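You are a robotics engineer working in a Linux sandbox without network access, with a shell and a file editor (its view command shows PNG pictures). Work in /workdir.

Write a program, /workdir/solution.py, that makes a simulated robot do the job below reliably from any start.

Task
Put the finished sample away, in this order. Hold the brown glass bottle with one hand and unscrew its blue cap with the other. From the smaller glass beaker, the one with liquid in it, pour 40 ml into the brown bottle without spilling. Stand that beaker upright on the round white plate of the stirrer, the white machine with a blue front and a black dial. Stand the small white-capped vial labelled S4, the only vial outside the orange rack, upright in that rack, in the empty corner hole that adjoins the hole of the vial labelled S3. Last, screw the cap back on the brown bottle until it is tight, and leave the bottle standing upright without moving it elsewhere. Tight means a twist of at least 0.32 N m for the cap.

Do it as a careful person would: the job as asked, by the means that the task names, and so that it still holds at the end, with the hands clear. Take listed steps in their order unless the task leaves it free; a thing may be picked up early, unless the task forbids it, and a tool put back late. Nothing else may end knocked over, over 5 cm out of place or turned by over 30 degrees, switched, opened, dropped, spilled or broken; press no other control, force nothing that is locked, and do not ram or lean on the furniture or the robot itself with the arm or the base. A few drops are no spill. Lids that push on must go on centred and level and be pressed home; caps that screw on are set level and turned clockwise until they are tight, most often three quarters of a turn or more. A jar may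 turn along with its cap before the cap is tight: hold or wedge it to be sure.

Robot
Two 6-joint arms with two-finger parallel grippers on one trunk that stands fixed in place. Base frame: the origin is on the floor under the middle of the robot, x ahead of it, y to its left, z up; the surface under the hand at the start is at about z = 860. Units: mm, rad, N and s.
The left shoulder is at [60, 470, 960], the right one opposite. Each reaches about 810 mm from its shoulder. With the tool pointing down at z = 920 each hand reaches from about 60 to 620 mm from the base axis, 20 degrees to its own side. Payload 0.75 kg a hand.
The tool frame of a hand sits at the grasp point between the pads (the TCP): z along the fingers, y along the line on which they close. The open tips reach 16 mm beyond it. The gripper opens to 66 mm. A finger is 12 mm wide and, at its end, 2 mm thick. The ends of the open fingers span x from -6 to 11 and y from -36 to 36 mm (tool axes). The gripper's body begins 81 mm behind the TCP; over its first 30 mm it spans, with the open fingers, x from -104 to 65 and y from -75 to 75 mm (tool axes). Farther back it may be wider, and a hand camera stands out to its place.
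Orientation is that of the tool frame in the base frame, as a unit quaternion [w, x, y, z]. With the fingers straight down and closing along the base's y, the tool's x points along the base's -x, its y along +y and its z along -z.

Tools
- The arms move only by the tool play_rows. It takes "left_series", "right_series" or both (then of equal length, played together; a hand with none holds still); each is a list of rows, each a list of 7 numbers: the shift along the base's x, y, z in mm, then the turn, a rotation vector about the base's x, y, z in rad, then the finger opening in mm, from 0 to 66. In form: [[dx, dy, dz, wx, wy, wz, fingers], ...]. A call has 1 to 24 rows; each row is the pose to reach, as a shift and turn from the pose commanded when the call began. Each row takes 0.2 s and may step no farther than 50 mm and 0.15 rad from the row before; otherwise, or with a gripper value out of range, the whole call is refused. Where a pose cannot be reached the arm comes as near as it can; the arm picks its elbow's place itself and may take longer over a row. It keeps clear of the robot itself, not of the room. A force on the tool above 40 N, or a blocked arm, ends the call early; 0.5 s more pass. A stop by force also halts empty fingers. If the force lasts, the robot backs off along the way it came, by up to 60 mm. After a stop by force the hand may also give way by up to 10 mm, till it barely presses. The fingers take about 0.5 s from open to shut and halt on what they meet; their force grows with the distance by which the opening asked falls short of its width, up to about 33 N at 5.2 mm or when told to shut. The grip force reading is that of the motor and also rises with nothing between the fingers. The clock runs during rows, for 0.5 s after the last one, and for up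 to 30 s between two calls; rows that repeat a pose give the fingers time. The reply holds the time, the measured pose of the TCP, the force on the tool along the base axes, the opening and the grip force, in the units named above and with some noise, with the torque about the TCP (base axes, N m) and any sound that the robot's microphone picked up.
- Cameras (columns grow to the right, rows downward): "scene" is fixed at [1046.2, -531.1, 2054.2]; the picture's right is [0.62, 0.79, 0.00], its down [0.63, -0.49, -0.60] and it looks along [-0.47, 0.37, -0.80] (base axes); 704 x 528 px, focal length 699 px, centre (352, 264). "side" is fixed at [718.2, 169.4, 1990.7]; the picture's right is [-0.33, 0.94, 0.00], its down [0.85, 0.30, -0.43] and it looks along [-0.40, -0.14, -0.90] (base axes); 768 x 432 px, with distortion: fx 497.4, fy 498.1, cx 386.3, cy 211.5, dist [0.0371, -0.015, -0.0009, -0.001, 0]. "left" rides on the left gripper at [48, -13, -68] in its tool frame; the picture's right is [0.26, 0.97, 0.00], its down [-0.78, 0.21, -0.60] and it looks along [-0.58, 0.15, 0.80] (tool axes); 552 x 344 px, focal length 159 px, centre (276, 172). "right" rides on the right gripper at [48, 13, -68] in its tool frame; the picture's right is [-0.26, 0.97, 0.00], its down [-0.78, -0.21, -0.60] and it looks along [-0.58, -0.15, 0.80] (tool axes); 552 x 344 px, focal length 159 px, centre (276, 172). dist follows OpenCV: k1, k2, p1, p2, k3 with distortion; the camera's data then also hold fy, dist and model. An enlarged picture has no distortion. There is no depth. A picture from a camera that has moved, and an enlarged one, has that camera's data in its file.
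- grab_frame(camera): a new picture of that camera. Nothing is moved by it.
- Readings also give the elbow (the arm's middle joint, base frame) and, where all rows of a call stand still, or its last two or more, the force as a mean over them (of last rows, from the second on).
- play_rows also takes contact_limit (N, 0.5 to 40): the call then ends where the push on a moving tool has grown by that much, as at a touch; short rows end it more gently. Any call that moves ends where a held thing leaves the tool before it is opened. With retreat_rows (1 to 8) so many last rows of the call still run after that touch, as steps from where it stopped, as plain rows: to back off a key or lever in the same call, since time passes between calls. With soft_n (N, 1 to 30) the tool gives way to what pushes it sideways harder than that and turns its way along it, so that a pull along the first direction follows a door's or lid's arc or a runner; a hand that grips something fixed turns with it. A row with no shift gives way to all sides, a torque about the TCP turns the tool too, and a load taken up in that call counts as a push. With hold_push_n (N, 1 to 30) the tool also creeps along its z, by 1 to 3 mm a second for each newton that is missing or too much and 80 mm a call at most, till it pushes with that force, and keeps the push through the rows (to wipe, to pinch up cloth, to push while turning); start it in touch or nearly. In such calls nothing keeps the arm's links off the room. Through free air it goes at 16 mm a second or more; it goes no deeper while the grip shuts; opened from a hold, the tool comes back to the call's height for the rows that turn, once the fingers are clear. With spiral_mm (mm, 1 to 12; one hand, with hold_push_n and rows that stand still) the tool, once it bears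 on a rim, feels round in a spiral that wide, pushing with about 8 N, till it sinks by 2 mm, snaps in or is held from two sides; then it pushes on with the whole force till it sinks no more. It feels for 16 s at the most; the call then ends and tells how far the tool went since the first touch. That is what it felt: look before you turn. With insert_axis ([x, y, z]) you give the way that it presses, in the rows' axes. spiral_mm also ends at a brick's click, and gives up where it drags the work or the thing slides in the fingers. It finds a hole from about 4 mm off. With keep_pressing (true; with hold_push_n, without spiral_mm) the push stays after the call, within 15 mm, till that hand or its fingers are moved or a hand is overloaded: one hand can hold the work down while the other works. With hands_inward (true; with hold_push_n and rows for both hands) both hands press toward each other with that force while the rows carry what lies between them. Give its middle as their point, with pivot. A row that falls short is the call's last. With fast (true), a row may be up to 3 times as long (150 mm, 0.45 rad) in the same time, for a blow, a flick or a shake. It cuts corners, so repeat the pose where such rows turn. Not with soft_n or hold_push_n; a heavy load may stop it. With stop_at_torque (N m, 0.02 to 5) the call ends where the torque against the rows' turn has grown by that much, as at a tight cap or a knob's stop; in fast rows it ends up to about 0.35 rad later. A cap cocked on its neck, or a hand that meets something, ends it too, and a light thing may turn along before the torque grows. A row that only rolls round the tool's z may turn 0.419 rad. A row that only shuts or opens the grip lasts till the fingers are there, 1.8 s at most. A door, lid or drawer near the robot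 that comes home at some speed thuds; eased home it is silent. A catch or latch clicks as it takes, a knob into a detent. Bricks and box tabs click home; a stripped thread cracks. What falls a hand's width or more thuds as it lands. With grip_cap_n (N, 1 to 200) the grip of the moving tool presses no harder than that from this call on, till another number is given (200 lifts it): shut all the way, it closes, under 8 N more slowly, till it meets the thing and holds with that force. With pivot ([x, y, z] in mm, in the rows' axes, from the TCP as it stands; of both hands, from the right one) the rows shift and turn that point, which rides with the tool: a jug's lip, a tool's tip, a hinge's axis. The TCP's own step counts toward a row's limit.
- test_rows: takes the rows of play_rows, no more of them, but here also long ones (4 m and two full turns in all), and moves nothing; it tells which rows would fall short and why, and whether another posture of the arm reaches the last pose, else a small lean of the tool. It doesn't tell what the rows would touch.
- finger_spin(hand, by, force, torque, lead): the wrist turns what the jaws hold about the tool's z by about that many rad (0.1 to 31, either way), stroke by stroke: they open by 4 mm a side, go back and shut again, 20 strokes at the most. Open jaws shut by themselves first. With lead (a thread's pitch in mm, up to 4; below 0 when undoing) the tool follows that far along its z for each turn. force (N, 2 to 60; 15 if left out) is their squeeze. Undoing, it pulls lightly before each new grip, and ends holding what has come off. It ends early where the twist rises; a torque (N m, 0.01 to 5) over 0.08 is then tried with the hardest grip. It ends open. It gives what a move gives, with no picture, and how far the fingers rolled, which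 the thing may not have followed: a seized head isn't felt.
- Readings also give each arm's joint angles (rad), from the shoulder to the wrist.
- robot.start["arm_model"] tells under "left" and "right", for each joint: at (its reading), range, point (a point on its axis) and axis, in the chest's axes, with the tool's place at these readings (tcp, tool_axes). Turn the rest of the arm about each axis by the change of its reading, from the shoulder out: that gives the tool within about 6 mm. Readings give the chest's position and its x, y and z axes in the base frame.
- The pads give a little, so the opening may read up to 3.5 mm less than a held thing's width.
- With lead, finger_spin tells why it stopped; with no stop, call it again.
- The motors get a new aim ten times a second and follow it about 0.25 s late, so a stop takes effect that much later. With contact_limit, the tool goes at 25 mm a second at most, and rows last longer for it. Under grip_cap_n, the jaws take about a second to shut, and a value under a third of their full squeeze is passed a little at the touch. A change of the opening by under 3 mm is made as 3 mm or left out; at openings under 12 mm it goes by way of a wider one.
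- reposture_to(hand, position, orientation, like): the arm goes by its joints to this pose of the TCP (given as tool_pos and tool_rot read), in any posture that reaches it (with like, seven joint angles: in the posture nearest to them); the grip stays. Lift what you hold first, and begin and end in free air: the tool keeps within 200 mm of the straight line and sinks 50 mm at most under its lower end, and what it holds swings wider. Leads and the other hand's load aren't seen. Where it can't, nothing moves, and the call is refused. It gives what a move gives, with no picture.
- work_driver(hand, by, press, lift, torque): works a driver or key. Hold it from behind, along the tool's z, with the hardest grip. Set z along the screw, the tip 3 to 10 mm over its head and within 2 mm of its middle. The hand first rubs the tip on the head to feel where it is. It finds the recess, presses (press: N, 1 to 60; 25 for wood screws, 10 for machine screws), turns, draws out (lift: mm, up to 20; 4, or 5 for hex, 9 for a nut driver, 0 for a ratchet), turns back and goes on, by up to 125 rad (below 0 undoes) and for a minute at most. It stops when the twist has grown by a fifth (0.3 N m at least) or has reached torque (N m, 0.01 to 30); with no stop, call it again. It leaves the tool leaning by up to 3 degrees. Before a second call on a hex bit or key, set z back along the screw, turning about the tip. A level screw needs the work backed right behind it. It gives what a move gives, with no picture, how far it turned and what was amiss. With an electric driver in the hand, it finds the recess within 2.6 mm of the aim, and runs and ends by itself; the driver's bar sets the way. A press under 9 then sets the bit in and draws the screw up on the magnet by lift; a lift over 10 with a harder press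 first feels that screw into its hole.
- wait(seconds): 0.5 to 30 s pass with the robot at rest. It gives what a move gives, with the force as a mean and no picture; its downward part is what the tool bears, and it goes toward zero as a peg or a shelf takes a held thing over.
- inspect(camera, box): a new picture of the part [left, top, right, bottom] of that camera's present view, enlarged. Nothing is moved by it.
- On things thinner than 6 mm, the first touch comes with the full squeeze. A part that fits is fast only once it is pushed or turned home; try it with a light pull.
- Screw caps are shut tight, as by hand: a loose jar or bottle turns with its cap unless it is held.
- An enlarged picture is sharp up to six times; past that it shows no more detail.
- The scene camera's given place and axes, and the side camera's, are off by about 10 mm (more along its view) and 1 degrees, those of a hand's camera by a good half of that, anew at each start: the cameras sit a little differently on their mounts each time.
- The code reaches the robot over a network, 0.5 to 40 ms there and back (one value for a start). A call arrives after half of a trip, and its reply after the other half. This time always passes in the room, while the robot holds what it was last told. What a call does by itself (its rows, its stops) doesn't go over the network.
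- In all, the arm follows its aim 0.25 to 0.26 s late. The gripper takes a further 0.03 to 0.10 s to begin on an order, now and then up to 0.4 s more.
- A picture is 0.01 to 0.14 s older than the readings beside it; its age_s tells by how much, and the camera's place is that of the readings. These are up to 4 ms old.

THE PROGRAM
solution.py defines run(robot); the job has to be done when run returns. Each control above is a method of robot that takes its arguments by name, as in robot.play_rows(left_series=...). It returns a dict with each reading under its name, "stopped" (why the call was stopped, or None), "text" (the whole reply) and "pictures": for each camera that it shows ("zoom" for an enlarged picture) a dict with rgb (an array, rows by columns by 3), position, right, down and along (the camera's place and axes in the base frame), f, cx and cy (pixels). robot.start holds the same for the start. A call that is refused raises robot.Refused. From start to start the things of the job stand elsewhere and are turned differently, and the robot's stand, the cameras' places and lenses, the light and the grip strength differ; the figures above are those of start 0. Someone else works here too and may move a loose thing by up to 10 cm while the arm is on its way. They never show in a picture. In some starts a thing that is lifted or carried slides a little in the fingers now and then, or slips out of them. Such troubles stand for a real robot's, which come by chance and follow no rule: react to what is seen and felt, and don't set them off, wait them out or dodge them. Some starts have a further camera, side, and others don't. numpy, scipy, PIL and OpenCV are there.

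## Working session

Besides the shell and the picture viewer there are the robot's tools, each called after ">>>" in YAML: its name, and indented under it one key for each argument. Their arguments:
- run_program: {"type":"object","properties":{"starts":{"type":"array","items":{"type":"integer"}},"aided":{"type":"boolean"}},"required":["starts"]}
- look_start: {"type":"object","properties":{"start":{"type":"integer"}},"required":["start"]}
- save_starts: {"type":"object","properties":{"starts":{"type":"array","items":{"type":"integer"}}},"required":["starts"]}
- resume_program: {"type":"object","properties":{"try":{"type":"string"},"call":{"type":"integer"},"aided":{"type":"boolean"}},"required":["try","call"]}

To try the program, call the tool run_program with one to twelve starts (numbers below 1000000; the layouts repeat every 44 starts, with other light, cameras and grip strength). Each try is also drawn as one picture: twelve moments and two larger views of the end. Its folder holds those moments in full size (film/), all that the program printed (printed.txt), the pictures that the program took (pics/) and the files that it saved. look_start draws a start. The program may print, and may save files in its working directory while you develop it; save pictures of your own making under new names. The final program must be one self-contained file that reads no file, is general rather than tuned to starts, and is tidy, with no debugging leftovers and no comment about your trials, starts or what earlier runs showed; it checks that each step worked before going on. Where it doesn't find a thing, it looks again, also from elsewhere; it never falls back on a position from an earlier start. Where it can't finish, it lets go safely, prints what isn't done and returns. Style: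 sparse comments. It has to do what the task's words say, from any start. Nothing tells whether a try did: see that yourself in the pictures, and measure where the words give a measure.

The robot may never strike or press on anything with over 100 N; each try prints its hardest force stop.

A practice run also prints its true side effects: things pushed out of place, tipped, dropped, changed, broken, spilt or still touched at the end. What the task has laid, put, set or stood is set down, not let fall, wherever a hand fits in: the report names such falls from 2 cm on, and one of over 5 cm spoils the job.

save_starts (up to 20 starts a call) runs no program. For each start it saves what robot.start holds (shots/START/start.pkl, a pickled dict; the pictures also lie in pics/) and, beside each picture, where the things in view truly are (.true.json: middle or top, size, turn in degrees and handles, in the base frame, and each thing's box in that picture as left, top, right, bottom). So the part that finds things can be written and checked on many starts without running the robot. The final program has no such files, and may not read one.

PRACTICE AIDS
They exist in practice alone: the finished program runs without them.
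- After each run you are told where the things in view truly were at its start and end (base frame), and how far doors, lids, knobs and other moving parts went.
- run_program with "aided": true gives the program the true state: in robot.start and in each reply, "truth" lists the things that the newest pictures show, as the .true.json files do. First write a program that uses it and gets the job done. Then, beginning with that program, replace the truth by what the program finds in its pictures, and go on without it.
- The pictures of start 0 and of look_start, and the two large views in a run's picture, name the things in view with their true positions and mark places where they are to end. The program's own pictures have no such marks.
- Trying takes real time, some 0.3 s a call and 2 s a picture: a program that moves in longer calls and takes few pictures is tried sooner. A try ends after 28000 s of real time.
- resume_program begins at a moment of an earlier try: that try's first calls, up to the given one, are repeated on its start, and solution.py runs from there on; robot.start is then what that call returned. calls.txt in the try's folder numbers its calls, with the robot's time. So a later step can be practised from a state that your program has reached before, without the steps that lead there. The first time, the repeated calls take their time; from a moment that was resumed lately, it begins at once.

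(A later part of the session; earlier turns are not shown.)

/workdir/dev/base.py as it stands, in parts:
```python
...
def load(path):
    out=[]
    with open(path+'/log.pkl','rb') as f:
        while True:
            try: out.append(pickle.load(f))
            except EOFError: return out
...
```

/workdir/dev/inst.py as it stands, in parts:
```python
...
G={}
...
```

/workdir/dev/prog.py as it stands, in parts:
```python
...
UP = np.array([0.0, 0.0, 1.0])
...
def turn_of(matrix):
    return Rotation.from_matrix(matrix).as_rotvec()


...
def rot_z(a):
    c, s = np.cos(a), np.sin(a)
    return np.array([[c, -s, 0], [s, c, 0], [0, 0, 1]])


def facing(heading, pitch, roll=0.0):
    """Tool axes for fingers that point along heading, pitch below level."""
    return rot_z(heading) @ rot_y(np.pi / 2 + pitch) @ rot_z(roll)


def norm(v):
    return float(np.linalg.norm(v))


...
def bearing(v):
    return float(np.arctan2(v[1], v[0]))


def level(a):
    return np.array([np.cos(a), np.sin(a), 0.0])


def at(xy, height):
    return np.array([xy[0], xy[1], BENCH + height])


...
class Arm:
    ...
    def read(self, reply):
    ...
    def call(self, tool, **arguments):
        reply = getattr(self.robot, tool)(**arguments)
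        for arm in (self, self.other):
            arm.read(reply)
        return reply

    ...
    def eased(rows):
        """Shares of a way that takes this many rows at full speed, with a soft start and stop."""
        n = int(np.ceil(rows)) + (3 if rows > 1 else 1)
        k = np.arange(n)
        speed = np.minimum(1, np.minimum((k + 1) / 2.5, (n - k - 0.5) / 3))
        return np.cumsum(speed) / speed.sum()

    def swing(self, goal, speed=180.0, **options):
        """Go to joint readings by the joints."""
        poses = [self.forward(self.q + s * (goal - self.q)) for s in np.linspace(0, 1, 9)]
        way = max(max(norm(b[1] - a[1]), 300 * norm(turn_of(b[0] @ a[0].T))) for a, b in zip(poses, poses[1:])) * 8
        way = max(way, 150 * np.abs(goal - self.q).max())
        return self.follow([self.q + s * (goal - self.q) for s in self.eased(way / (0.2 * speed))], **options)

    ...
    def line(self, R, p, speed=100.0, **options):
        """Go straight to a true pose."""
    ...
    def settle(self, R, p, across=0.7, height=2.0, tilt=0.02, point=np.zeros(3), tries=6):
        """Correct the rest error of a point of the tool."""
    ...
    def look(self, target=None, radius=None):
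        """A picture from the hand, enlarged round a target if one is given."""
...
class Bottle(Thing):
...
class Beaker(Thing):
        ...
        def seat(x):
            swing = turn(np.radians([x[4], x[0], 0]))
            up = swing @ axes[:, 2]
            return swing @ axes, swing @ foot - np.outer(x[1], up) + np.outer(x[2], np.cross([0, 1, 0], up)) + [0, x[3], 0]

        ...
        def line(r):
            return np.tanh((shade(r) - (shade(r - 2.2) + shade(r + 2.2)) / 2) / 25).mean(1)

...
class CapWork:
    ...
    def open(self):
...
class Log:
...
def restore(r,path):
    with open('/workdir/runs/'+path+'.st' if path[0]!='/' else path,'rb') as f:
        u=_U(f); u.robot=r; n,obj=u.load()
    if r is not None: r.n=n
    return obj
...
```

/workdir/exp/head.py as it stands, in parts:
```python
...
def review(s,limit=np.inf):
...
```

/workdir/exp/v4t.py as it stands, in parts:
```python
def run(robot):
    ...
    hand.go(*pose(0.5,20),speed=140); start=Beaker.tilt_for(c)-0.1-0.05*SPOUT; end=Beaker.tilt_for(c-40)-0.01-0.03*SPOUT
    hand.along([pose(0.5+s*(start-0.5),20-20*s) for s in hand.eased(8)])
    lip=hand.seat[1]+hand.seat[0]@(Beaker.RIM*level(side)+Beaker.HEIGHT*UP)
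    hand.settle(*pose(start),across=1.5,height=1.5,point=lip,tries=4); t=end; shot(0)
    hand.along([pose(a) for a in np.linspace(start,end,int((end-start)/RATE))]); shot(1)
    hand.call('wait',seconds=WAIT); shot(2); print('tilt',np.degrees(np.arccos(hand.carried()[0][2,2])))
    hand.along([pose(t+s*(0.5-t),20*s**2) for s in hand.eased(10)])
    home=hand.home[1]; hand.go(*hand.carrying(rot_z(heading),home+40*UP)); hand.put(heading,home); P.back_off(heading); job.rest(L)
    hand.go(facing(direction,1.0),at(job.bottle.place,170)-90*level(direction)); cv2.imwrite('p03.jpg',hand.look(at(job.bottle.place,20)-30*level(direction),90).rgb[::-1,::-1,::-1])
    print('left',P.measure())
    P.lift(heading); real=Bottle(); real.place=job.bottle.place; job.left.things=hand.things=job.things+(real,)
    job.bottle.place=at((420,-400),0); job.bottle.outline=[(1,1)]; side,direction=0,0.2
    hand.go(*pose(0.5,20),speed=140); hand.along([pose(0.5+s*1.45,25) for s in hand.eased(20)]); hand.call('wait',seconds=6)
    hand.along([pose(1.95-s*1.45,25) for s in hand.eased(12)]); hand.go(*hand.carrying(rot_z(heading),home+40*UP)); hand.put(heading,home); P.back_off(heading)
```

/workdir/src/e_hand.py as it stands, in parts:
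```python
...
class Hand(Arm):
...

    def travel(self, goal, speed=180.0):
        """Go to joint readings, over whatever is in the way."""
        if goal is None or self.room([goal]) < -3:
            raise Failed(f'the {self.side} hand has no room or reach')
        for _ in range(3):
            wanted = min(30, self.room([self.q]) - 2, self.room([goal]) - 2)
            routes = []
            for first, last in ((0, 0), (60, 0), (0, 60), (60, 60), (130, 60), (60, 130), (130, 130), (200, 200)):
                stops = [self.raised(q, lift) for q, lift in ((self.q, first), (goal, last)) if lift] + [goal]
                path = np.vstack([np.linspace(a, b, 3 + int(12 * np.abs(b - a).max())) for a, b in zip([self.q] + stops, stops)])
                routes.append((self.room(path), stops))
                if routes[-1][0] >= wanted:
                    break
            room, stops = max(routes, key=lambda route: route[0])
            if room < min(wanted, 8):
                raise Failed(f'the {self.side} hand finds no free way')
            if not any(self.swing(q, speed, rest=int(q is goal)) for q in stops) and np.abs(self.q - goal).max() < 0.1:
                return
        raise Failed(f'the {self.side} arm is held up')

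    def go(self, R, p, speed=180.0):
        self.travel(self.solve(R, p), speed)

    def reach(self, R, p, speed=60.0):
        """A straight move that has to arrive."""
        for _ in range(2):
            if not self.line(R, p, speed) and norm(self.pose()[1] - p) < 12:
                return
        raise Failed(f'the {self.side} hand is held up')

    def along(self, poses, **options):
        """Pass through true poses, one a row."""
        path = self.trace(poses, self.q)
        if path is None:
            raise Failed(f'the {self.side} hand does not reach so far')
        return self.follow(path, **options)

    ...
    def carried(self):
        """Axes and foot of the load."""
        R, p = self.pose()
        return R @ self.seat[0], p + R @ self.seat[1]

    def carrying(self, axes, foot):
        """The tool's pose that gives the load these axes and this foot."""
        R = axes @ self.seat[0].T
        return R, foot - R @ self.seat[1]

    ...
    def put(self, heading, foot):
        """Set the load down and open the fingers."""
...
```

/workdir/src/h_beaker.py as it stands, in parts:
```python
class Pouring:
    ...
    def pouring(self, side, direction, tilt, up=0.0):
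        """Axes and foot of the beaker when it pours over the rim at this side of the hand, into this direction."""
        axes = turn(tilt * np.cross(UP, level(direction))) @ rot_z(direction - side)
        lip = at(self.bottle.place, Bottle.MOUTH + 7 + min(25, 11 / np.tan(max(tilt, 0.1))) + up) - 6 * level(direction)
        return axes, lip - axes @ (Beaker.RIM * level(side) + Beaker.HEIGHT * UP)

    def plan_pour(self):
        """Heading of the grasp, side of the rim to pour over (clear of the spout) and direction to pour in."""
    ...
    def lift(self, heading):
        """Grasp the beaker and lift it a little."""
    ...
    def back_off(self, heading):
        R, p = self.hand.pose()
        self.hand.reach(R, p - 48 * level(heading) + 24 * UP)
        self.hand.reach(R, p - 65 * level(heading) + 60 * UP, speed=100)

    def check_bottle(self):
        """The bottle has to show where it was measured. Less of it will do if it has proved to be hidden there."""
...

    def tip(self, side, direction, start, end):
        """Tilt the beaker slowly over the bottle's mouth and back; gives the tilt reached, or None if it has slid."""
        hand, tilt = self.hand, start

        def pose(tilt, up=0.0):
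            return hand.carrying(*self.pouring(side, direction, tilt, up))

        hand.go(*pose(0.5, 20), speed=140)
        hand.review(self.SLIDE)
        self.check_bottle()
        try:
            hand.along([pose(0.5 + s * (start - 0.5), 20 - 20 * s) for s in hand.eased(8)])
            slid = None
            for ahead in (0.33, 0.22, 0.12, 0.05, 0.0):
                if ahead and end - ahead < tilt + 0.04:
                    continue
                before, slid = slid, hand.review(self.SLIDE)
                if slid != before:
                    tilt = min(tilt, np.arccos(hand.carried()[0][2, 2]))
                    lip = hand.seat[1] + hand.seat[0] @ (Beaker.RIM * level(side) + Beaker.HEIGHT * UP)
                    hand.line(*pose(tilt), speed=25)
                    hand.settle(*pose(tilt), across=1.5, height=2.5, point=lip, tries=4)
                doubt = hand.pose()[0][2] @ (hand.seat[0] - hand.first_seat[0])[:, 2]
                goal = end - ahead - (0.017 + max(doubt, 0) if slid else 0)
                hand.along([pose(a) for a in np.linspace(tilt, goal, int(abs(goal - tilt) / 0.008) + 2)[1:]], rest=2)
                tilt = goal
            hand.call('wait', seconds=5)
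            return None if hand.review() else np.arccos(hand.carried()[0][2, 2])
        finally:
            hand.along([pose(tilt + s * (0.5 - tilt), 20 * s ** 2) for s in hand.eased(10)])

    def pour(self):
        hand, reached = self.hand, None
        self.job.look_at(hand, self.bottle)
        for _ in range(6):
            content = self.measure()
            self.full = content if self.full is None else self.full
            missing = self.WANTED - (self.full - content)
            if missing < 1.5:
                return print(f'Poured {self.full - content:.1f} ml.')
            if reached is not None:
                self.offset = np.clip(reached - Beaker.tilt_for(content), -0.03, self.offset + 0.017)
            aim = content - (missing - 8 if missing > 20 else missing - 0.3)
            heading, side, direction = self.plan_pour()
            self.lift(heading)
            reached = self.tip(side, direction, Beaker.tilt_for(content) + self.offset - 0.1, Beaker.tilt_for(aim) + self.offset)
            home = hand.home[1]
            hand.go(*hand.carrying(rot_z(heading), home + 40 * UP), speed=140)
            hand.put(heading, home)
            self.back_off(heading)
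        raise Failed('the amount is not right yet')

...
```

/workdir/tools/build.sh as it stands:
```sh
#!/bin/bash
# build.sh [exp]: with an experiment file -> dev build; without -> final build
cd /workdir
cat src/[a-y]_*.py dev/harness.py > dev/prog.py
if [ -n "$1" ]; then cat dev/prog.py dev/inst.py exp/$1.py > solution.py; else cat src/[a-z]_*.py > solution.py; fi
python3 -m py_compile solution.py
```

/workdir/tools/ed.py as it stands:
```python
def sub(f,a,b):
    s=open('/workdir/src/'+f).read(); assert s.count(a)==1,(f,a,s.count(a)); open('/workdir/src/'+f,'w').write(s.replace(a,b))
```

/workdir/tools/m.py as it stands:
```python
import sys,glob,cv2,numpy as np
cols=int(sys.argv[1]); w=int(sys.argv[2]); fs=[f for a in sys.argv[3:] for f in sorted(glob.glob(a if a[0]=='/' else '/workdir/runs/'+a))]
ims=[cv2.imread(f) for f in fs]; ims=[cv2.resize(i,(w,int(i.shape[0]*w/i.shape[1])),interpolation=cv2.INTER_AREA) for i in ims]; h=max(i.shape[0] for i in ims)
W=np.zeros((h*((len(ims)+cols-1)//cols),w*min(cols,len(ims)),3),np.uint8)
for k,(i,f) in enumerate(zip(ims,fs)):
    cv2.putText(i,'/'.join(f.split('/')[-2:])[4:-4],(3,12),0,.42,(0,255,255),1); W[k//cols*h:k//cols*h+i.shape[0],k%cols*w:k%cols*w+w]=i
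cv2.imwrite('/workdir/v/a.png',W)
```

```bash
cd /workdir; grep -H "review Beaker.*NEW" runs/0[23]*/log.txt runs/04*/log.txt | cut -c1-190 | tail -40; grep -H "Pouring.tip\|Pouring.measure" runs/034*/log.txt | cut -c1-120
```

```text
runs/030_start131/log.txt:[458 t941] review Beaker lift<pour NEW turn [-0.5 -1.  -0. ] foot [-1.3  0.3 -2.5] err [-2.2 -1.1  1.8] tilt 0.82 0
runs/030_start131/log.txt:[507 t1020] review Beaker lift<carry_to_plate NEW turn [ 0.1 -0.8 -0. ] foot [-1.3  0.2 -2.9] err [-2.1 -1.2  2.3] tilt 1.01 0
runs/030_start99/log.txt:[215 t450] review Beaker put<pour NEW turn [ 1.  -2.3 -0. ] foot [ 0.4 -0.7 -2.4] err [-2.1  2.1  2.5] tilt 2.37 1
runs/030_start99/log.txt:[255 t511] review Beaker tip<g NEW turn [ 0.5 -4.6  0. ] foot [-1.9  0.1 -0. ] err [-3.8  1.4  0.9] tilt 69.69 74
runs/030_start99/log.txt:[302 t592] review Beaker lift<carry_to_plate NEW turn [ 0.1 -1.2  0. ] foot [-1.1 -0.7 -2.7] err [-2.3  1.5  2.5] tilt 0.97 0
runs/031_start106/log.txt:[157 t352] review Beaker tip<g NEW turn [-0.1 -0.   0. ] foot [-1.3 -0.6  5.2] err [-3.4  1.8  1.9] tilt 29.13 29
runs/031_start106/log.txt:[226 t480] review Beaker put<pour NEW turn [ 1.2 -6.4  0. ] foot [-1.4 -0.7  6.8] err [-0.8  3.5  1.6] tilt 6.07 6
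runs/031_start119/log.txt:[163 t362] review Beaker lift<pour NEW turn [-0.2  2.6  0. ] foot [12.5 -0.1  8.5] err [-4.4  3.2  1.4] tilt 2.79 0
runs/031_start119/log.txt:[218 t457] review Beaker put<pour NEW turn [ -0.3 -21.7   0. ] foot [-8.9  0.3  7.9] err [-4.2  3.9  2.2] tilt 21.75 24
runs/031_start119/log.txt:[307 t605] review Beaker put<carry_to_plate NEW turn [ 0. -7. -0.] foot [-2.7  0.1  2.3] err [-5.5  6.   2. ] tilt 7.17 6
runs/031_start94/log.txt:[165 t371] review Beaker tip<g NEW turn [0.5 0.1 0. ] foot [-2.4 -0.2  4.4] err [-0.   0.1  2.3] tilt 28.87 28
runs/031_start94/log.txt:[212 t454] review Beaker lift<pour NEW turn [ -0.1 -21.8  -0. ] foot [ 5.9 -0.8 19.9] err [ 0.  -1.   1.5] tilt 21.62 22
runs/034_start143/log.txt:[237 t500] review Beaker put<pour NEW turn [ 2.  -1.3 -0. ] foot [ 1.2 -0.9 -4.8] err [-3.7  2.1  2.4] tilt 1.66 1
runs/034_start143/log.txt:[273 t556] review Beaker carry_to_plate<stand NEW turn [ 0.8 -4.4  0. ] foot [13.6 -1.3 10.7] err [-1.4  3.2  1.9] tilt 4.49 12
runs/034_start143/log.txt:[310 t617] review Beaker lift<carry_to_plate NEW turn [ -0.  -13.8   0. ] foot [ 3.  -0.7 13.6] err [1.2 3.7 4.5] tilt 13.88 9
runs/034_start22/log.txt:[243 t477] review Beaker carry_to_plate<stand NEW turn [ 0.  -1.5 -0. ] foot [ 2.2 -0.  -3.2] err [6.7 4.1 1.6] tilt 0.98 0
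runs/034_start88/log.txt:[195 t392] review Beaker tip<g NEW turn [ 0.5 -4.3  0. ] foot [-5.1 -0.  -2.1] err [-5.3 -0.4  2. ] tilt 24.85 25
runs/034_start88/log.txt:[208 t418] review Beaker put<pour NEW turn [ 1.2 -6.2 -0. ] foot [-10.4   0.1  -1.9] err [-6.9  0.5  1.9] tilt 1.84 1
runs/034_start88/log.txt:[237 t468] review Beaker lift<pour NEW turn [ 0.7 -3.7  0. ] foot [-3.2  0.1 -1.5] err [-6.3  0.4  2.8] tilt 3.85 3
runs/034_start88/log.txt:[283 t552] review Beaker lift<pour NEW turn [ 0.1 -1.8 -0. ] foot [-2.7  0.2 -3. ] err [-6.4 -0.3  2.5] tilt 1.79 1
runs/034_start143/log.txt:[156 t349] Pouring.measure 56.97
runs/034_start143/log.txt:[186 t409] Pouring.tip 52.97 72.79 72.82 offset -0.57
runs/034_start143/log.txt:[209 t446] Pouring.measure 24.35
runs/034_start143/log.txt:[233 t491] Pouring.tip 67.09 76.64 76.66 offset -0.85
runs/034_start143/log.txt:[256 t529] Pouring.measure 17.00
runs/034_start145/log.txt:[169 t360] Pouring.measure 56.92
runs/034_start145/log.txt:[196 t412] Pouring.tip 52.99 72.81 72.95 offset -0.57
runs/034_start145/log.txt:[217 t445] Pouring.measure 24.80
runs/034_start145/log.txt:[241 t491] Pouring.tip 67.22 77.03 77.18 offset -0.49
runs/034_start145/log.txt:[265 t529] Pouring.measure 15.76
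runs/034_start146/log.txt:[152 t336] Pouring.measure 56.62
runs/034_start146/log.txt:[179 t389] Pouring.tip 53.11 72.96 72.66 offset -0.57
runs/034_start146/log.txt:[202 t425] Pouring.measure 25.51
runs/034_start146/log.txt:[226 t470] Pouring.tip 66.93 77.26 77.05 offset -0.43
runs/034_start146/log.txt:[252 t512] Pouring.measure 14.74
runs/034_start148/log.txt:[153 t348] Pouring.measure 55.59
runs/034_start148/log.txt:[181 t403] Pouring.tip 53.53 73.50 73.69 offset -0.57
runs/034_start148/log.txt:[207 t444] Pouring.measure 24.56
runs/034_start148/log.txt:[234 t494] Pouring.tip 67.96 78.41 78.40 offset 0.12
runs/034_start148/log.txt:[258 t532] Pouring.measure 15.26
runs/034_start150/log.txt:[171 t360] Pouring.measure 58.38
runs/034_start150/log.txt:[198 t413] Pouring.tip 52.41 72.08 72.66 offset -0.57
runs/034_start150/log.txt:[222 t451] Pouring.measure 25.75
runs/034_start150/log.txt:[245 t494] Pouring.tip 66.93 76.39 76.39 offset -0.30
runs/034_start150/log.txt:[269 t534] Pouring.measure 18.06
runs/034_start163/log.txt:[157 t343] Pouring.measure 56.27
runs/034_start163/log.txt:[202 t415] Pouring.measure 56.15
runs/034_start163/log.txt:[247 t486] Pouring.measure 56.10
runs/034_start163/log.txt:[294 t565] Pouring.measure 56.13
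runs/034_start163/log.txt:[338 t635] Pouring.measure 56.33
runs/034_start22/log.txt:[129 t283] Pouring.measure 58.71
runs/034_start22/log.txt:[154 t330] Pouring.tip 52.27 71.91 71.66 offset -0.57
runs/034_start22/log.txt:[176 t365] Pouring.measure 28.43
runs/034_start22/log.txt:[199 t406] Pouring.tip 65.93 76.54 76.63 offset 0.02
runs/034_start22/log.txt:[222 t442] Pouring.measure 17.76
runs/034_start88/log.txt:[132 t274] Pouring.measure 55.27
runs/034_start88/log.txt:[159 t328] Pouring.tip 53.66 73.66 73.84 offset -0.57
runs/034_start88/log.txt:[184 t370] Pouring.measure 20.65
runs/034_start88/log.txt:[205 t411] Pouring.tip 68.17 76.77 None offset -1.72
runs/034_start88/log.txt:[227 t448] Pouring.measure 20.63
runs/034_start88/log.txt:[250 t493] Pouring.tip 68.18 76.77 None offset -1.72
runs/034_start88/log.txt:[272 t531] Pouring.measure 20.67
```

```bash
cd /workdir; cat dev/plan.py; cat > dev/q4.py <<'E'
import pickle,sys,glob,numpy as np
for d in sorted(glob.glob('runs/034_*')):
    f=open(d+'/log.pkl','rb'); out=[]
    while True:
        try: e=pickle.load(f)
        except EOFError: break
        if e['call']=='play_rows':
            s='left' if 'left_series' in e['kw'] else 'right'
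            q=e['out'][s+'_joint angles']
            if abs(q[5])<0.2: out.append('%d%s:%.2f'%(e['n'],s[0],q[5]))
    print(d,' '.join(out))
E
python3 dev/q4.py; grep ===== runs/034_start148/log.txt
```

```text
from dbg import *
LAY=pickle.load(open('layouts.pkl','rb'))
class Fake:
    def __init__(s,st): s.start=st
def world(s):
    st=pickle.load(open(f'/workdir/shots/{s}/start.pkl','rb')); job=Job(Fake(st)); T=LAY[s]
    g=lambda n:at(list(T[n])[0],0)
    P=g('stirrer plate'); job.plate.place=P; job.bottle.place=g('lab bottle'); job.beaker.place=g('small beaker'); job.vial.place=P+[-300,220,0]; job.rack.place=P+[-140,295,0]; job.rack.axes=rot_z(.05); job.large_beaker.place=P+[-165,10,0]
    for h in job.hands:
        hd=-0.15*np.sign(h.base[1]); h.q=h.solve(facing(hd,1.2),at(h.base+260*level(hd),290))
    return job,list(T['small beaker'].values())[0]['yaw']
if __name__=='__main__':
  for s in map(int,sys.argv[1:]):
    job,yaw=world(s); c=CapWork(job); L,R=job.hands; t=time.time(); o=[s,'d%d'%apart(job.bottle.place,R.base)]
    try:
        H=c.holder=min(job.hands,key=lambda h:c.plan(h)[0]); T=c.turner=H.other; q0=H.q
        v,Rh,*_=c.plan_hold(); H.q=H.solve(Rh,at(job.bottle.place,104)-4*Rh[:,2]); H.width=57
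        o+=[H.side+' hold sw%.2f p%.2f rm%d'%(wrap(bearing(Rh[:,2])-bearing(job.bottle.place-H.base)),-np.arcsin(Rh[2,2]),H.room([H.q],[job.bottle]))]
        pitch,ends=_; tw=bearing(job.bottle.place-T.base); o+=['lean%.2f %.1f..%.1f'%(np.pi/2-pitch,ends[0]-tw,ends[1]-tw)]; H.q=q0; tw=bearing(job.bottle.place-R.base)
        job.bottle.wear_cap(False); p=Pouring(job); p.spout=np.radians(yaw+180); h,side,d=p.plan_pour()
        seat=facing(0,p.PITCH); path=R.trace([(a@seat,f+38*a[:,2]) for a,f in (p.pouring(side,d,t_) for t_ in (.5,.9,1.2,1.47))])
        o+=['pour sw%.2f side%.2f dir%.2f rm%d st%d q3 %.1f q4 %.1f'%(h-bearing(job.beaker.place-R.base),side,d-side-tw,R.room(path,[job.beaker],52),max(map(R.stretch,path)),max(abs(q[3]) for q in path),min(abs(q[4]) for q in path))]
        k=Racking(job); k.hole=(21,-42); L.q=L.solve(facing(0,1.2),at((320,430),290)); R.q=R.solve(facing(0,1.2),at((320,-430),290)); k.plan_read(); ps,hd,k.pitch=k.plan_insert(); v,hv=k.plan_pick(); o+=['vial p%.1f sw%.2f/%.2f'%(k.pitch,hd-bearing(job.rack.hole(k.hole)-L.base),hv-bearing(job.vial.place-L.base))]
    except Failed as e: o+=[e]
    print(*o,'%.0fs'%(time.time()-t),sep=' | ',flush=True)
runs/034_start143 43l:-0.02 157r:0.05 167r:-0.18 188r:0.05 189r:-0.17 202r:-0.13 203r:-0.13 204r:0.12 210r:0.05 216r:-0.16 235r:0.06 236r:-0.17 249r:-0.10 250r:-0.10 263r:0.05 269r:-0.16 271r:0.19 278r:0.06 280r:-0.08 281r:-0.09 282r:-0.11 283r:-0.11 284r:-0.12 285r:-0.13 286r:-0.12 287r:-0.12 288r:-0.12 289r:-0.12 290r:0.01 291r:0.01 292r:0.07 293r:0.19 303r:0.04 309r:-0.16 313r:-0.04 314r:-0.00 317r:0.18 318r:0.17 319r:0.13 320r:0.12 321r:0.11 322r:0.12 323r:0.13 324r:0.12 325r:0.12 338r:0.06 344r:-0.16 346r:0.19
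runs/034_start145 46l:-0.01 170r:0.09 171r:-0.17 177r:-0.09 179r:0.13 197r:0.12 198r:-0.10 210r:-0.05 211r:-0.05 218r:0.09 219r:-0.17 224r:-0.11 226r:0.12 243r:0.13 244r:0.02 245r:-0.11 258r:-0.05 259r:-0.05 260r:0.20 273r:0.09 274r:-0.17 280r:-0.10
runs/034_start146 153r:0.07 154r:-0.18 159r:-0.12 161r:0.10 181r:0.10 182r:-0.12 195r:-0.07 196r:-0.07 197r:0.17 203r:0.07 204r:-0.19 209r:-0.13 211r:0.10 228r:0.10 229r:-0.13 245r:-0.09 246r:-0.09 247r:0.14 259r:0.07 260r:-0.18 265r:-0.12
runs/034_start148 22r:-0.02 154r:0.08 162r:-0.16 164r:0.09 183r:0.10 184r:-0.17 200r:-0.05 201r:-0.05 208r:0.09 217r:-0.17 219r:0.07 236r:0.08 237r:-0.16 251r:-0.05 252r:-0.05 265r:0.09 271r:-0.17
runs/034_start150 22r:-0.02 172r:0.09 173r:-0.20 180r:-0.19 182r:0.06 200r:-0.17 201r:-0.19 215r:-0.06 216r:-0.06 217r:-0.02 223r:0.08 230r:-0.18 247r:-0.18 262r:-0.10 263r:-0.10 264r:0.17 277r:0.09 283r:-0.17
runs/034_start163 158r:0.07 164r:-0.19 166r:0.05 175r:0.10 176r:-0.13 190r:-0.02 191r:0.11 203r:0.08 204r:-0.20 210r:-0.18 212r:0.06 221r:0.12 222r:-0.12 235r:-0.04 236r:0.08 248r:0.07 254r:-0.17 256r:0.01 265r:0.12 266r:-0.14 281r:-0.19 282r:-0.02 283r:0.12 295r:0.08 301r:-0.17 303r:0.07 312r:0.11 313r:-0.14 325r:-0.20 326r:-0.02 327r:0.11 339r:0.07 346r:-0.17 348r:0.06 357r:0.11 358r:-0.13 370r:-0.19 371r:-0.03 372r:0.10
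runs/034_start22 131r:0.01 136r:-0.10 156r:-0.09 168r:-0.10 178r:-0.01 183r:-0.10 201r:-0.09 214r:-0.13 215r:0.17 216r:0.17 230r:-0.01 239r:-0.09
runs/034_start88 43l:0.03 284r:0.10 287r:0.20
[0 t0] ===== 0 survey
[54 t104] ===== 1 open
[145 t342] ===== 2 pour
[258 t532] ===== 3 stand
[297 t598] ===== 4 stow
[346 t680] ===== 5 close
```

```bash
cd /workdir; PYTHONPATH=tools python3 - <<'E'
from ed import sub
sub('e_hand.py', """            if not any(self.swing(q, speed, rest=int(q is goal)) for q in stops) and np.abs(self.q - goal).max() < 0.1:
                return
""", """            if not any(self.swing(q, speed, rest=int(q is goal)) for q in stops) and self.arrived(*self.pose(goal), 30):
                return
""")
sub('e_hand.py', """    def travel(self, goal, speed=180.0):
""", """    def arrived(self, R, p, within):
        Rn, pn = self.pose()
        return norm(p - pn) < within and norm(turn_of(R @ Rn.T)) < 0.2

    def travel(self, goal, speed=180.0):
""")
sub('e_hand.py', """            if not self.line(R, p, speed) and norm(self.pose()[1] - p) < 12:
""", """            if not self.line(R, p, speed) and self.arrived(R, p, 12):
""")
s=open('src/h_beaker.py').read()
a=s.index("    def tip(self"); b=s.index("    def pour(self)")
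s=s[:a]+'''    def tip(self, side, direction, start, end):
        """Tilt the beaker over the bottle's mouth and back; gives the tilt reached, or None if it has slid."""
        hand, tilt, slid = self.hand, start, None

        def pose(tilt, up=0.0):
            return hand.carrying(*self.pouring(side, direction, tilt, up))

        hand.go(*pose(0.5, 20), speed=140)
        hand.review(self.SLIDE)
        self.check_bottle()
        try:
            hand.along([pose(0.5 + s * (start - 0.5), 20 - 20 * s) for s in hand.eased(8)])
            for _ in range(3):
                before, slid = slid, hand.review(self.SLIDE)
                if slid == before:
                    break
                lip = hand.seat[1] + hand.seat[0] @ (Beaker.RIM * level(side) + Beaker.HEIGHT * UP)
                hand.line(*pose(start), speed=25)
                hand.settle(*pose(start), across=1.5, height=2.0, point=lip, tries=4)
            tilt = end - (0.017 if slid else 0)
            # One brisk go: a trickle would creep down the beaker's wall.
            hand.along([pose(start + s * (tilt - start)) for s in hand.eased((tilt - start) / 0.025)], rest=2)
            hand.call('wait', seconds=4.5)
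            return None if hand.review() else np.arccos(hand.carried()[0][2, 2])
        finally:
            hand.along([pose(tilt + s * (0.5 - tilt), 20 * s ** 2) for s in hand.eased(10)])

'''+s[b:]
open('src/h_beaker.py','w').write(s)
E
cat > exp/p1t.py <<'E'

def run(robot):
    r=G['r']=Log(robot); G['keep']=False
    k0,(job,caps,P,racking)=restore(r,STATE); P.missed=None
    L,hand=job.hands
    P.pour()
    heading,side,direction=P.plan_pour()
    hand.go(facing(direction,1.0),at(job.bottle.place,170)-90*level(direction)); cv2.imwrite('p03.jpg',hand.look(at(job.bottle.place,20)-30*level(direction),90).rgb)
    print(G['ml'])
    P.lift(heading); real=Bottle(); real.place=job.bottle.place; job.left.things=hand.things=job.things+(real,)
    pose=lambda t,up=0.: hand.carrying(*P.pouring(side,direction,t,up))
    job.bottle.place=at((420,-400),0); job.bottle.outline=[(1,1)]; side,direction=0,0.2
    hand.go(*pose(0.5,20),speed=140); hand.along([pose(0.5+s*1.45,25) for s in hand.eased(20)]); hand.call('wait',seconds=6)
    hand.along([pose(1.95-s*1.45,25) for s in hand.eased(12)]); home=hand.home[1]; hand.go(*hand.carrying(rot_z(heading),home+40*UP)); hand.put(heading,home); P.back_off(heading)
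E
cat > tools/p1.sh <<'E'
cd /workdir; (cat exp/head.py; echo "STATE='$1'"; cat exp/p1t.py) > exp/p1.py; tools/build.sh p1
E
chmod +x tools/p1.sh; tools/p1.sh 034_start148/s2; grep ===== runs/034_start14[356]/log.txt runs/034_start150/log.txt | grep pour
```

```text
runs/034_start143/log.txt:[148 t342] ===== 2 pour
runs/034_start145/log.txt:[161 t354] ===== 2 pour
runs/034_start146/log.txt:[144 t329] ===== 2 pour
runs/034_start150/log.txt:[163 t353] ===== 2 pour
```

>>> resume_program:
  try: "034_start148"
  call: 145
  aided: true

```text
start 148: the program crashed; ended at 691 s after 210 calls; force stops 0; side effects: beaker is still touched; picture: runs/043_start148/film.png
truly, at the start (base frame, mm): lab bottle middle [376.0, -5.0, 928.0], turned -79.0 degrees; small beaker middle [378.0, -202.0, 896.0], turned 115.0 degrees; stirrer plate top [700.0, -120.0, 930.0], turned -90.0 degrees; sample vial middle [400.0, 100.0, 888.0], turned -90.0 degrees; vial rack back third hole top [583.0, 134.0, 864.0], turned -87.0 degrees; measuring cylinder middle [540.0, -440.0, 985.0], turned -90.0 degrees; jar lid middle [535.0, -620.0, 929.0], turned -100.0 degrees; weighing dish middle [538.0, -535.0, 871.0], turned -90.0 degrees; fluorescence detector zero key middle [601.0, 641.0, 992.0], slid to -0.0 (shut 0.0, open 1.0); salt jar middle [535.0, -620.0, 896.0], turned -100.0 degrees; glass syringe middle [537.0, 374.0, 865.0], turned 86.0 degrees; fluorescence detector read key middle [601.0, 641.0, 961.0], slid to -0.0 (shut 0.0, open 1.0); cell lid middle [694.0, 511.0, 1059.0], turned to -0.0 degrees (shut 0.0, open 120.0); syringe plunger middle [531.0, 296.0, 865.0], slid to -0.0 (shut 0.0, open 60.0); fluorescence detector ok key middle [600.0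, 669.0, 953.0], slid to -0.0 (shut 0.0, open 1.0); sealed reference cell middle [608.0, 389.0, 891.0], turned -94.0 degrees
truly, at the end (base frame, mm): lab bottle middle [376.0, -7.0, 928.0], turned -79.0 degrees; small beaker middle [376.0, -417.0, 1027.0], turned 86.0 degrees; stirrer plate top [700.0, -120.0, 930.0], turned -90.0 degrees; sample vial middle [400.0, 100.0, 888.0], turned -90.0 degrees; vial rack back third hole top [583.0, 134.0, 864.0], turned -87.0 degrees; measuring cylinder middle [540.0, -440.0, 985.0], turned -90.0 degrees; weighing dish middle [538.0, -535.0, 871.0], turned -90.0 degrees; sponge middle [525.0, -250.0, 873.0]; jar lid middle [535.0, -620.0, 929.0], turned -100.0 degrees; mixer cup middle [630.0, -330.0, 951.0], slid to -0.0 (shut 0.0, open 4.0); salt jar middle [535.0, -620.0, 896.0], turned -100.0 degrees; vortex mixer middle [630.0, -330.0, 899.0], turned -95.0 degrees; cap middle [358.0, 247.0, 873.0], turned 32.0 degrees; stirrer dial middle [586.0, -159.0, 894.0], turned to 0.0 degrees (shut 0.0, open 180.0); medium beaker middle [535.0, -110.0, 907.0], turned -70.0 degrees; bottle cap middle [560.0, -735.0, 983.0], turned -80.0 degrees
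truly, parts that move: fluorescence detector zero key slides from 0 (shut) to 1 (open) mm: -0 at the start, -0 to -0 on the way, -0 at the end; fluorescence detector read key slides from 0 (shut) to 1 (open) mm: -0 at the start, -0 to -0 on the way, -0 at the end; cell lid turns from 0 (shut) to 120 (open) degrees: -0 at the start, -0 to -0 on the way, -0 at the end; syringe plunger slides from 0 (shut) to 60 (open) mm: -0 at the start, -0 to -0 on the way, -0 at the end; fluorescence detector ok key slides from 0 (shut) to 1 (open) mm: -0 at the start, -0 to -0 on the way, -0 at the end; stirrer dial turns from 0 (shut) to 180 (open) degrees: 0 at the start, 0 to 0 on the way, 0 at the end; mixer cup slides from 0 (shut) to 4 (open) mm: -0 at the start, -0 to -0 on the way, -0 at the end
Poured 39.7 ml.
[55.7, 22.5, 20.4, 17.5, 16.0]
Traceback (most recent call last):
  File "solution.py", line 2128, in run
    hand.go(*pose(0.5,20),speed=140); hand.along([pose(0.5+s*1.45,25) for s in hand.eased(20)]); hand.call('wait',seconds=6)
                                      ~~~~~~~~~~^^^^^^^^^^^^^^^^^^^^^^^^^^^^^^^^^^^^^^^^^^^^^^^
  File "solution.py", line 1187, in along
    raise Failed(f'the {self.side} hand does not reach so far')
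<run_path>.Failed: the right hand does not reach so far
```

```bash
cd /workdir; grep -h "Pouring.tip\|Pouring.measure\|review\|content" runs/043_start148/log.txt | cut -c1-150; python3 tools/m.py 1 700 '043_start148/p03.jpg'
```

```text
[153 t348] Beaker.content 55.69
[153 t348] Beaker.content 56.97
[153 t348] Beaker.content 54.20
[153 t348] Pouring.measure 55.69
[161 t361] review Beaker lift<pour same err [-4.7  3.3  0.8] tilt 0.13 1
[165 t368] review Beaker tip<g same err [-6.   4.3  0.1] tilt 28.58 29
[168 t372] review Beaker tip<g same err [-5.9  3.7  0.4] tilt 53.34 54
[170 t374] review Beaker tip<g same err [-6.1  4.   0.7] tilt 53.36 54
[173 t384] review Beaker tip<g same err [-5.8  5.   0.6] tilt 72.84 73
[174 t388] Pouring.tip 53.49 73.44 72.84 offset -0.57
[178 t395] review Beaker put<pour same err [-5.7  4.2  1. ] tilt 0.19 1
[197 t423] Beaker.content 22.70
[197 t423] Beaker.content 22.53
[197 t423] Beaker.content 21.38
[197 t423] Pouring.measure 22.53
[207 t440] review Beaker lift<pour same err [-6.8  1.3  3.1] tilt 0.40 0
[211 t447] review Beaker tip<g same err [-8.7  2.3  4. ] tilt 28.73 29
[214 t451] review Beaker tip<g same err [-5.7  1.9  4.6] tilt 66.95 67
[216 t453] review Beaker tip<g same err [-5.9  2.7  4.9] tilt 67.50 67
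[219 t461] review Beaker tip<g same err [-5.1  2.4  5.2] tilt 76.39 76
[220 t465] Pouring.tip 67.17 76.52 76.39 offset -1.72
[224 t472] review Beaker put<pour same err [-7.9  2.2  3.1] tilt 0.49 1
[242 t499] Beaker.content 20.77
[242 t499] Beaker.content 20.36
[242 t499] Beaker.content 19.67
[242 t499] Pouring.measure 20.36
[252 t515] review Beaker lift<pour same err [-4.6  3.4  1.1] tilt 0.17 0
[256 t521] review Beaker tip<g same err [-6.   4.1  0.6] tilt 28.38 28
[259 t525] review Beaker tip<g same err [-5.6  4.5  1.7] tilt 68.88 69
[263 t530] review Beaker tip<g same err [-5.9  4.6  1. ] tilt 69.56 70
[266 t539] review Beaker tip<g same err [-5.9  4.   1. ] tilt 77.56 78
[267 t542] Pouring.tip 69.30 77.49 77.56 offset -0.74
[271 t549] review Beaker put<pour same err [-4.5  3.8  1.2] tilt 0.16 0
[291 t579] Beaker.content 17.76
[291 t579] Beaker.content 17.53
[291 t579] Beaker.content 16.69
[291 t579] Pouring.measure 17.53
[303 t600] review Beaker lift<pour same err [-4.3  3.   1.2] tilt 0.15 0
[307 t607] review Beaker tip<g same err [-5.1  4.3  0.7] tilt 28.74 29
[310 t611] review Beaker tip<g same err [-4.8  4.3  0.6] tilt 71.56 72
[312 t612] review Beaker tip<g same err [-5.3  3.9  1. ] tilt 71.81 72
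[315 t621] review Beaker tip<g same err [-5.1  4.8  1.1] tilt 78.63 79
[316 t624] Pouring.tip 71.83 78.45 78.63 offset 0.22
[320 t631] review Beaker put<pour same err [-4.5  4.3  1.9] tilt 0.42 1
[340 t662] Beaker.content 16.01
[340 t662] Beaker.content 16.77
[340 t662] Beaker.content 14.97
[340 t662] Pouring.measure 16.01
[354 t687] review Beaker lift<run same err [-2.9  4.6  0.5] tilt 0.35 0
```

View /workdir/v/a.png

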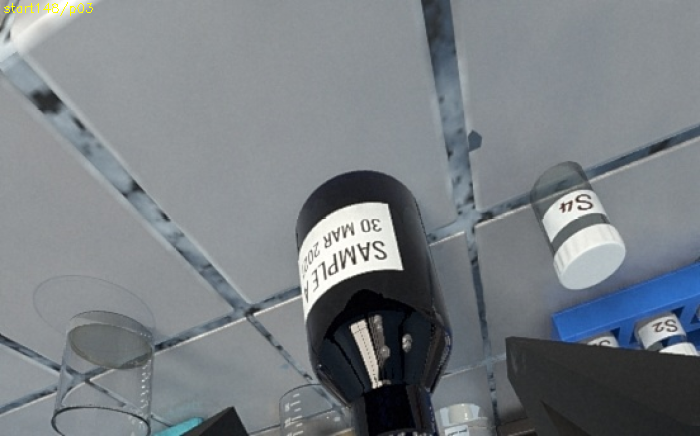

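```bash
cd /workdir; PYTHONPATH=tools python3 - <<'E'
from ed import sub
sub('h_beaker.py', """            # One brisk go: a trickle would creep down the beaker's wall.
            hand.along([pose(start + s * (tilt - start)) for s in hand.eased((tilt - start) / 0.025)], rest=2)
            hand.call('wait', seconds=4.5)
""", """            # One go without a halt, so that it does not dribble, and slow at the end, so that it does not gush.
            ahead = np.r_[0, np.cumsum(np.clip(0.003 * np.arange(60) - 0.022, 0.008, 0.025))]
            hand.along([pose(a) for a in tilt - ahead[::-1] if a > start], rest=2)
            hand.call('wait', seconds=5)
""")
s=open('exp/p1t.py').read()
s=s.replace("P.lift(heading); real","heading=bearing(job.beaker.place-hand.base); P.lift(heading); real").replace("at((420,-400),0)","at((440,-400),0)").replace("0.5+s*1.45,25","0.5+s*1.3,25").replace("1.95-s*1.45,25","1.8-s*1.3,25").replace("side,direction=0,0.2","side,direction=0,0.5").replace("90).rgb)","90).rgb[::-1,::-1,::-1])")
open('exp/p1t.py','w').write(s)
E
tools/p1.sh 034_start148/s2
```

```text
(no output)
```

>>> resume_program:
  try: "034_start148"
  call: 145
  aided: true

```text
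start 148: the program crashed; ended at 542 s after 120 calls; force stops 0; side effects: beaker is still touched; picture: runs/044_start148/film.png
truly, at the start (base frame, mm): lab bottle middle [376.0, -5.0, 928.0], turned -79.0 degrees; small beaker middle [378.0, -202.0, 896.0], turned 115.0 degrees; stirrer plate top [700.0, -120.0, 930.0], turned -90.0 degrees; sample vial middle [400.0, 100.0, 888.0], turned -90.0 degrees; vial rack back third hole top [583.0, 134.0, 864.0], turned -87.0 degrees; measuring cylinder middle [540.0, -440.0, 985.0], turned -90.0 degrees; jar lid middle [535.0, -620.0, 929.0], turned -100.0 degrees; weighing dish middle [538.0, -535.0, 871.0], turned -90.0 degrees; fluorescence detector zero key middle [601.0, 641.0, 992.0], slid to -0.0 (shut 0.0, open 1.0); salt jar middle [535.0, -620.0, 896.0], turned -100.0 degrees; glass syringe middle [537.0, 374.0, 865.0], turned 86.0 degrees; fluorescence detector read key middle [601.0, 641.0, 961.0], slid to -0.0 (shut 0.0, open 1.0); cell lid middle [694.0, 511.0, 1059.0], turned to -0.0 degrees (shut 0.0, open 120.0); syringe plunger middle [531.0, 296.0, 865.0], slid to -0.0 (shut 0.0, open 60.0); fluorescence detector ok key middle [600.0, 669.0, 953.0], slid to -0.0 (shut 0.0, open 1.0); sealed reference cell middle [608.0, 389.0, 891.0], turned -94.0 degrees
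truly, at the end (base frame, mm): lab bottle middle [376.0, -7.0, 928.0], turned -79.0 degrees; small beaker middle [405.0, -429.0, 1027.0], turned 104.0 degrees; stirrer plate top [700.0, -120.0, 930.0], turned -90.0 degrees; sample vial middle [400.0, 100.0, 888.0], turned -90.0 degrees; vial rack back third hole top [583.0, 134.0, 864.0], turned -87.0 degrees; measuring cylinder middle [540.0, -440.0, 985.0], turned -90.0 degrees; weighing dish middle [538.0, -535.0, 871.0], turned -90.0 degrees; jar lid middle [535.0, -620.0, 929.0], turned -100.0 degrees; mixer cup middle [630.0, -330.0, 951.0], slid to -0.0 (shut 0.0, open 4.0); sponge middle [525.0, -250.0, 873.0]; salt jar middle [535.0, -620.0, 896.0], turned -100.0 degrees; vortex mixer middle [630.0, -330.0, 899.0], turned -95.0 degrees; cap middle [358.0, 247.0, 873.0], turned 32.0 degrees; stirrer dial middle [586.0, -159.0, 894.0], turned to 0.0 degrees (shut 0.0, open 180.0); balance middle [690.0, -580.0, 892.0], turned -90.0 degrees; buffer bottle middle [560.0, -735.0, 926.0], turned -80.0 degrees
truly, parts that move: fluorescence detector zero key slides from 0 (shut) to 1 (open) mm: -0 at the start, -0 to -0 on the way, -0 at the end; fluorescence detector read key slides from 0 (shut) to 1 (open) mm: -0 at the start, -0 to -0 on the way, -0 at the end; cell lid turns from 0 (shut) to 120 (open) degrees: -0 at the start, -0 to -0 on the way, -0 at the end; syringe plunger slides from 0 (shut) to 60 (open) mm: -0 at the start, -0 to -0 on the way, -0 at the end; fluorescence detector ok key slides from 0 (shut) to 1 (open) mm: -0 at the start, -0 to -0 on the way, -0 at the end; stirrer dial turns from 0 (shut) to 180 (open) degrees: 0 at the start, 0 to 0 on the way, 0 at the end; mixer cup slides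 from 0 (shut) to 4 (open) mm: -0 at the start, -0 to -0 on the way, -0 at the end
Poured 39.7 ml.
[55.7, 26.2, 16.0]
Traceback (most recent call last):
  File "solution.py", line 2129, in run
    hand.go(*pose(0.5,20),speed=140); hand.along([pose(0.5+s*1.3,25) for s in hand.eased(20)]); hand.call('wait',seconds=6)
                                      ~~~~~~~~~~^^^^^^^^^^^^^^^^^^^^^^^^^^^^^^^^^^^^^^^^^^^^^^
  File "solution.py", line 1187, in along
    raise Failed(f'the {self.side} hand does not reach so far')
<run_path>.Failed: the right hand does not reach so far
```

```bash
cd /workdir; grep -h "Pouring.tip" runs/044_start148/log.txt | cut -c1-150; python3 tools/m.py 1 600 '044_start148/p03.jpg'; tools/build.sh f1
```

```text
[179 t396] Pouring.tip 53.50 73.45 73.42 offset -0.57
[229 t481] Pouring.tip 67.42 78.65 78.63 offset 0.40
```

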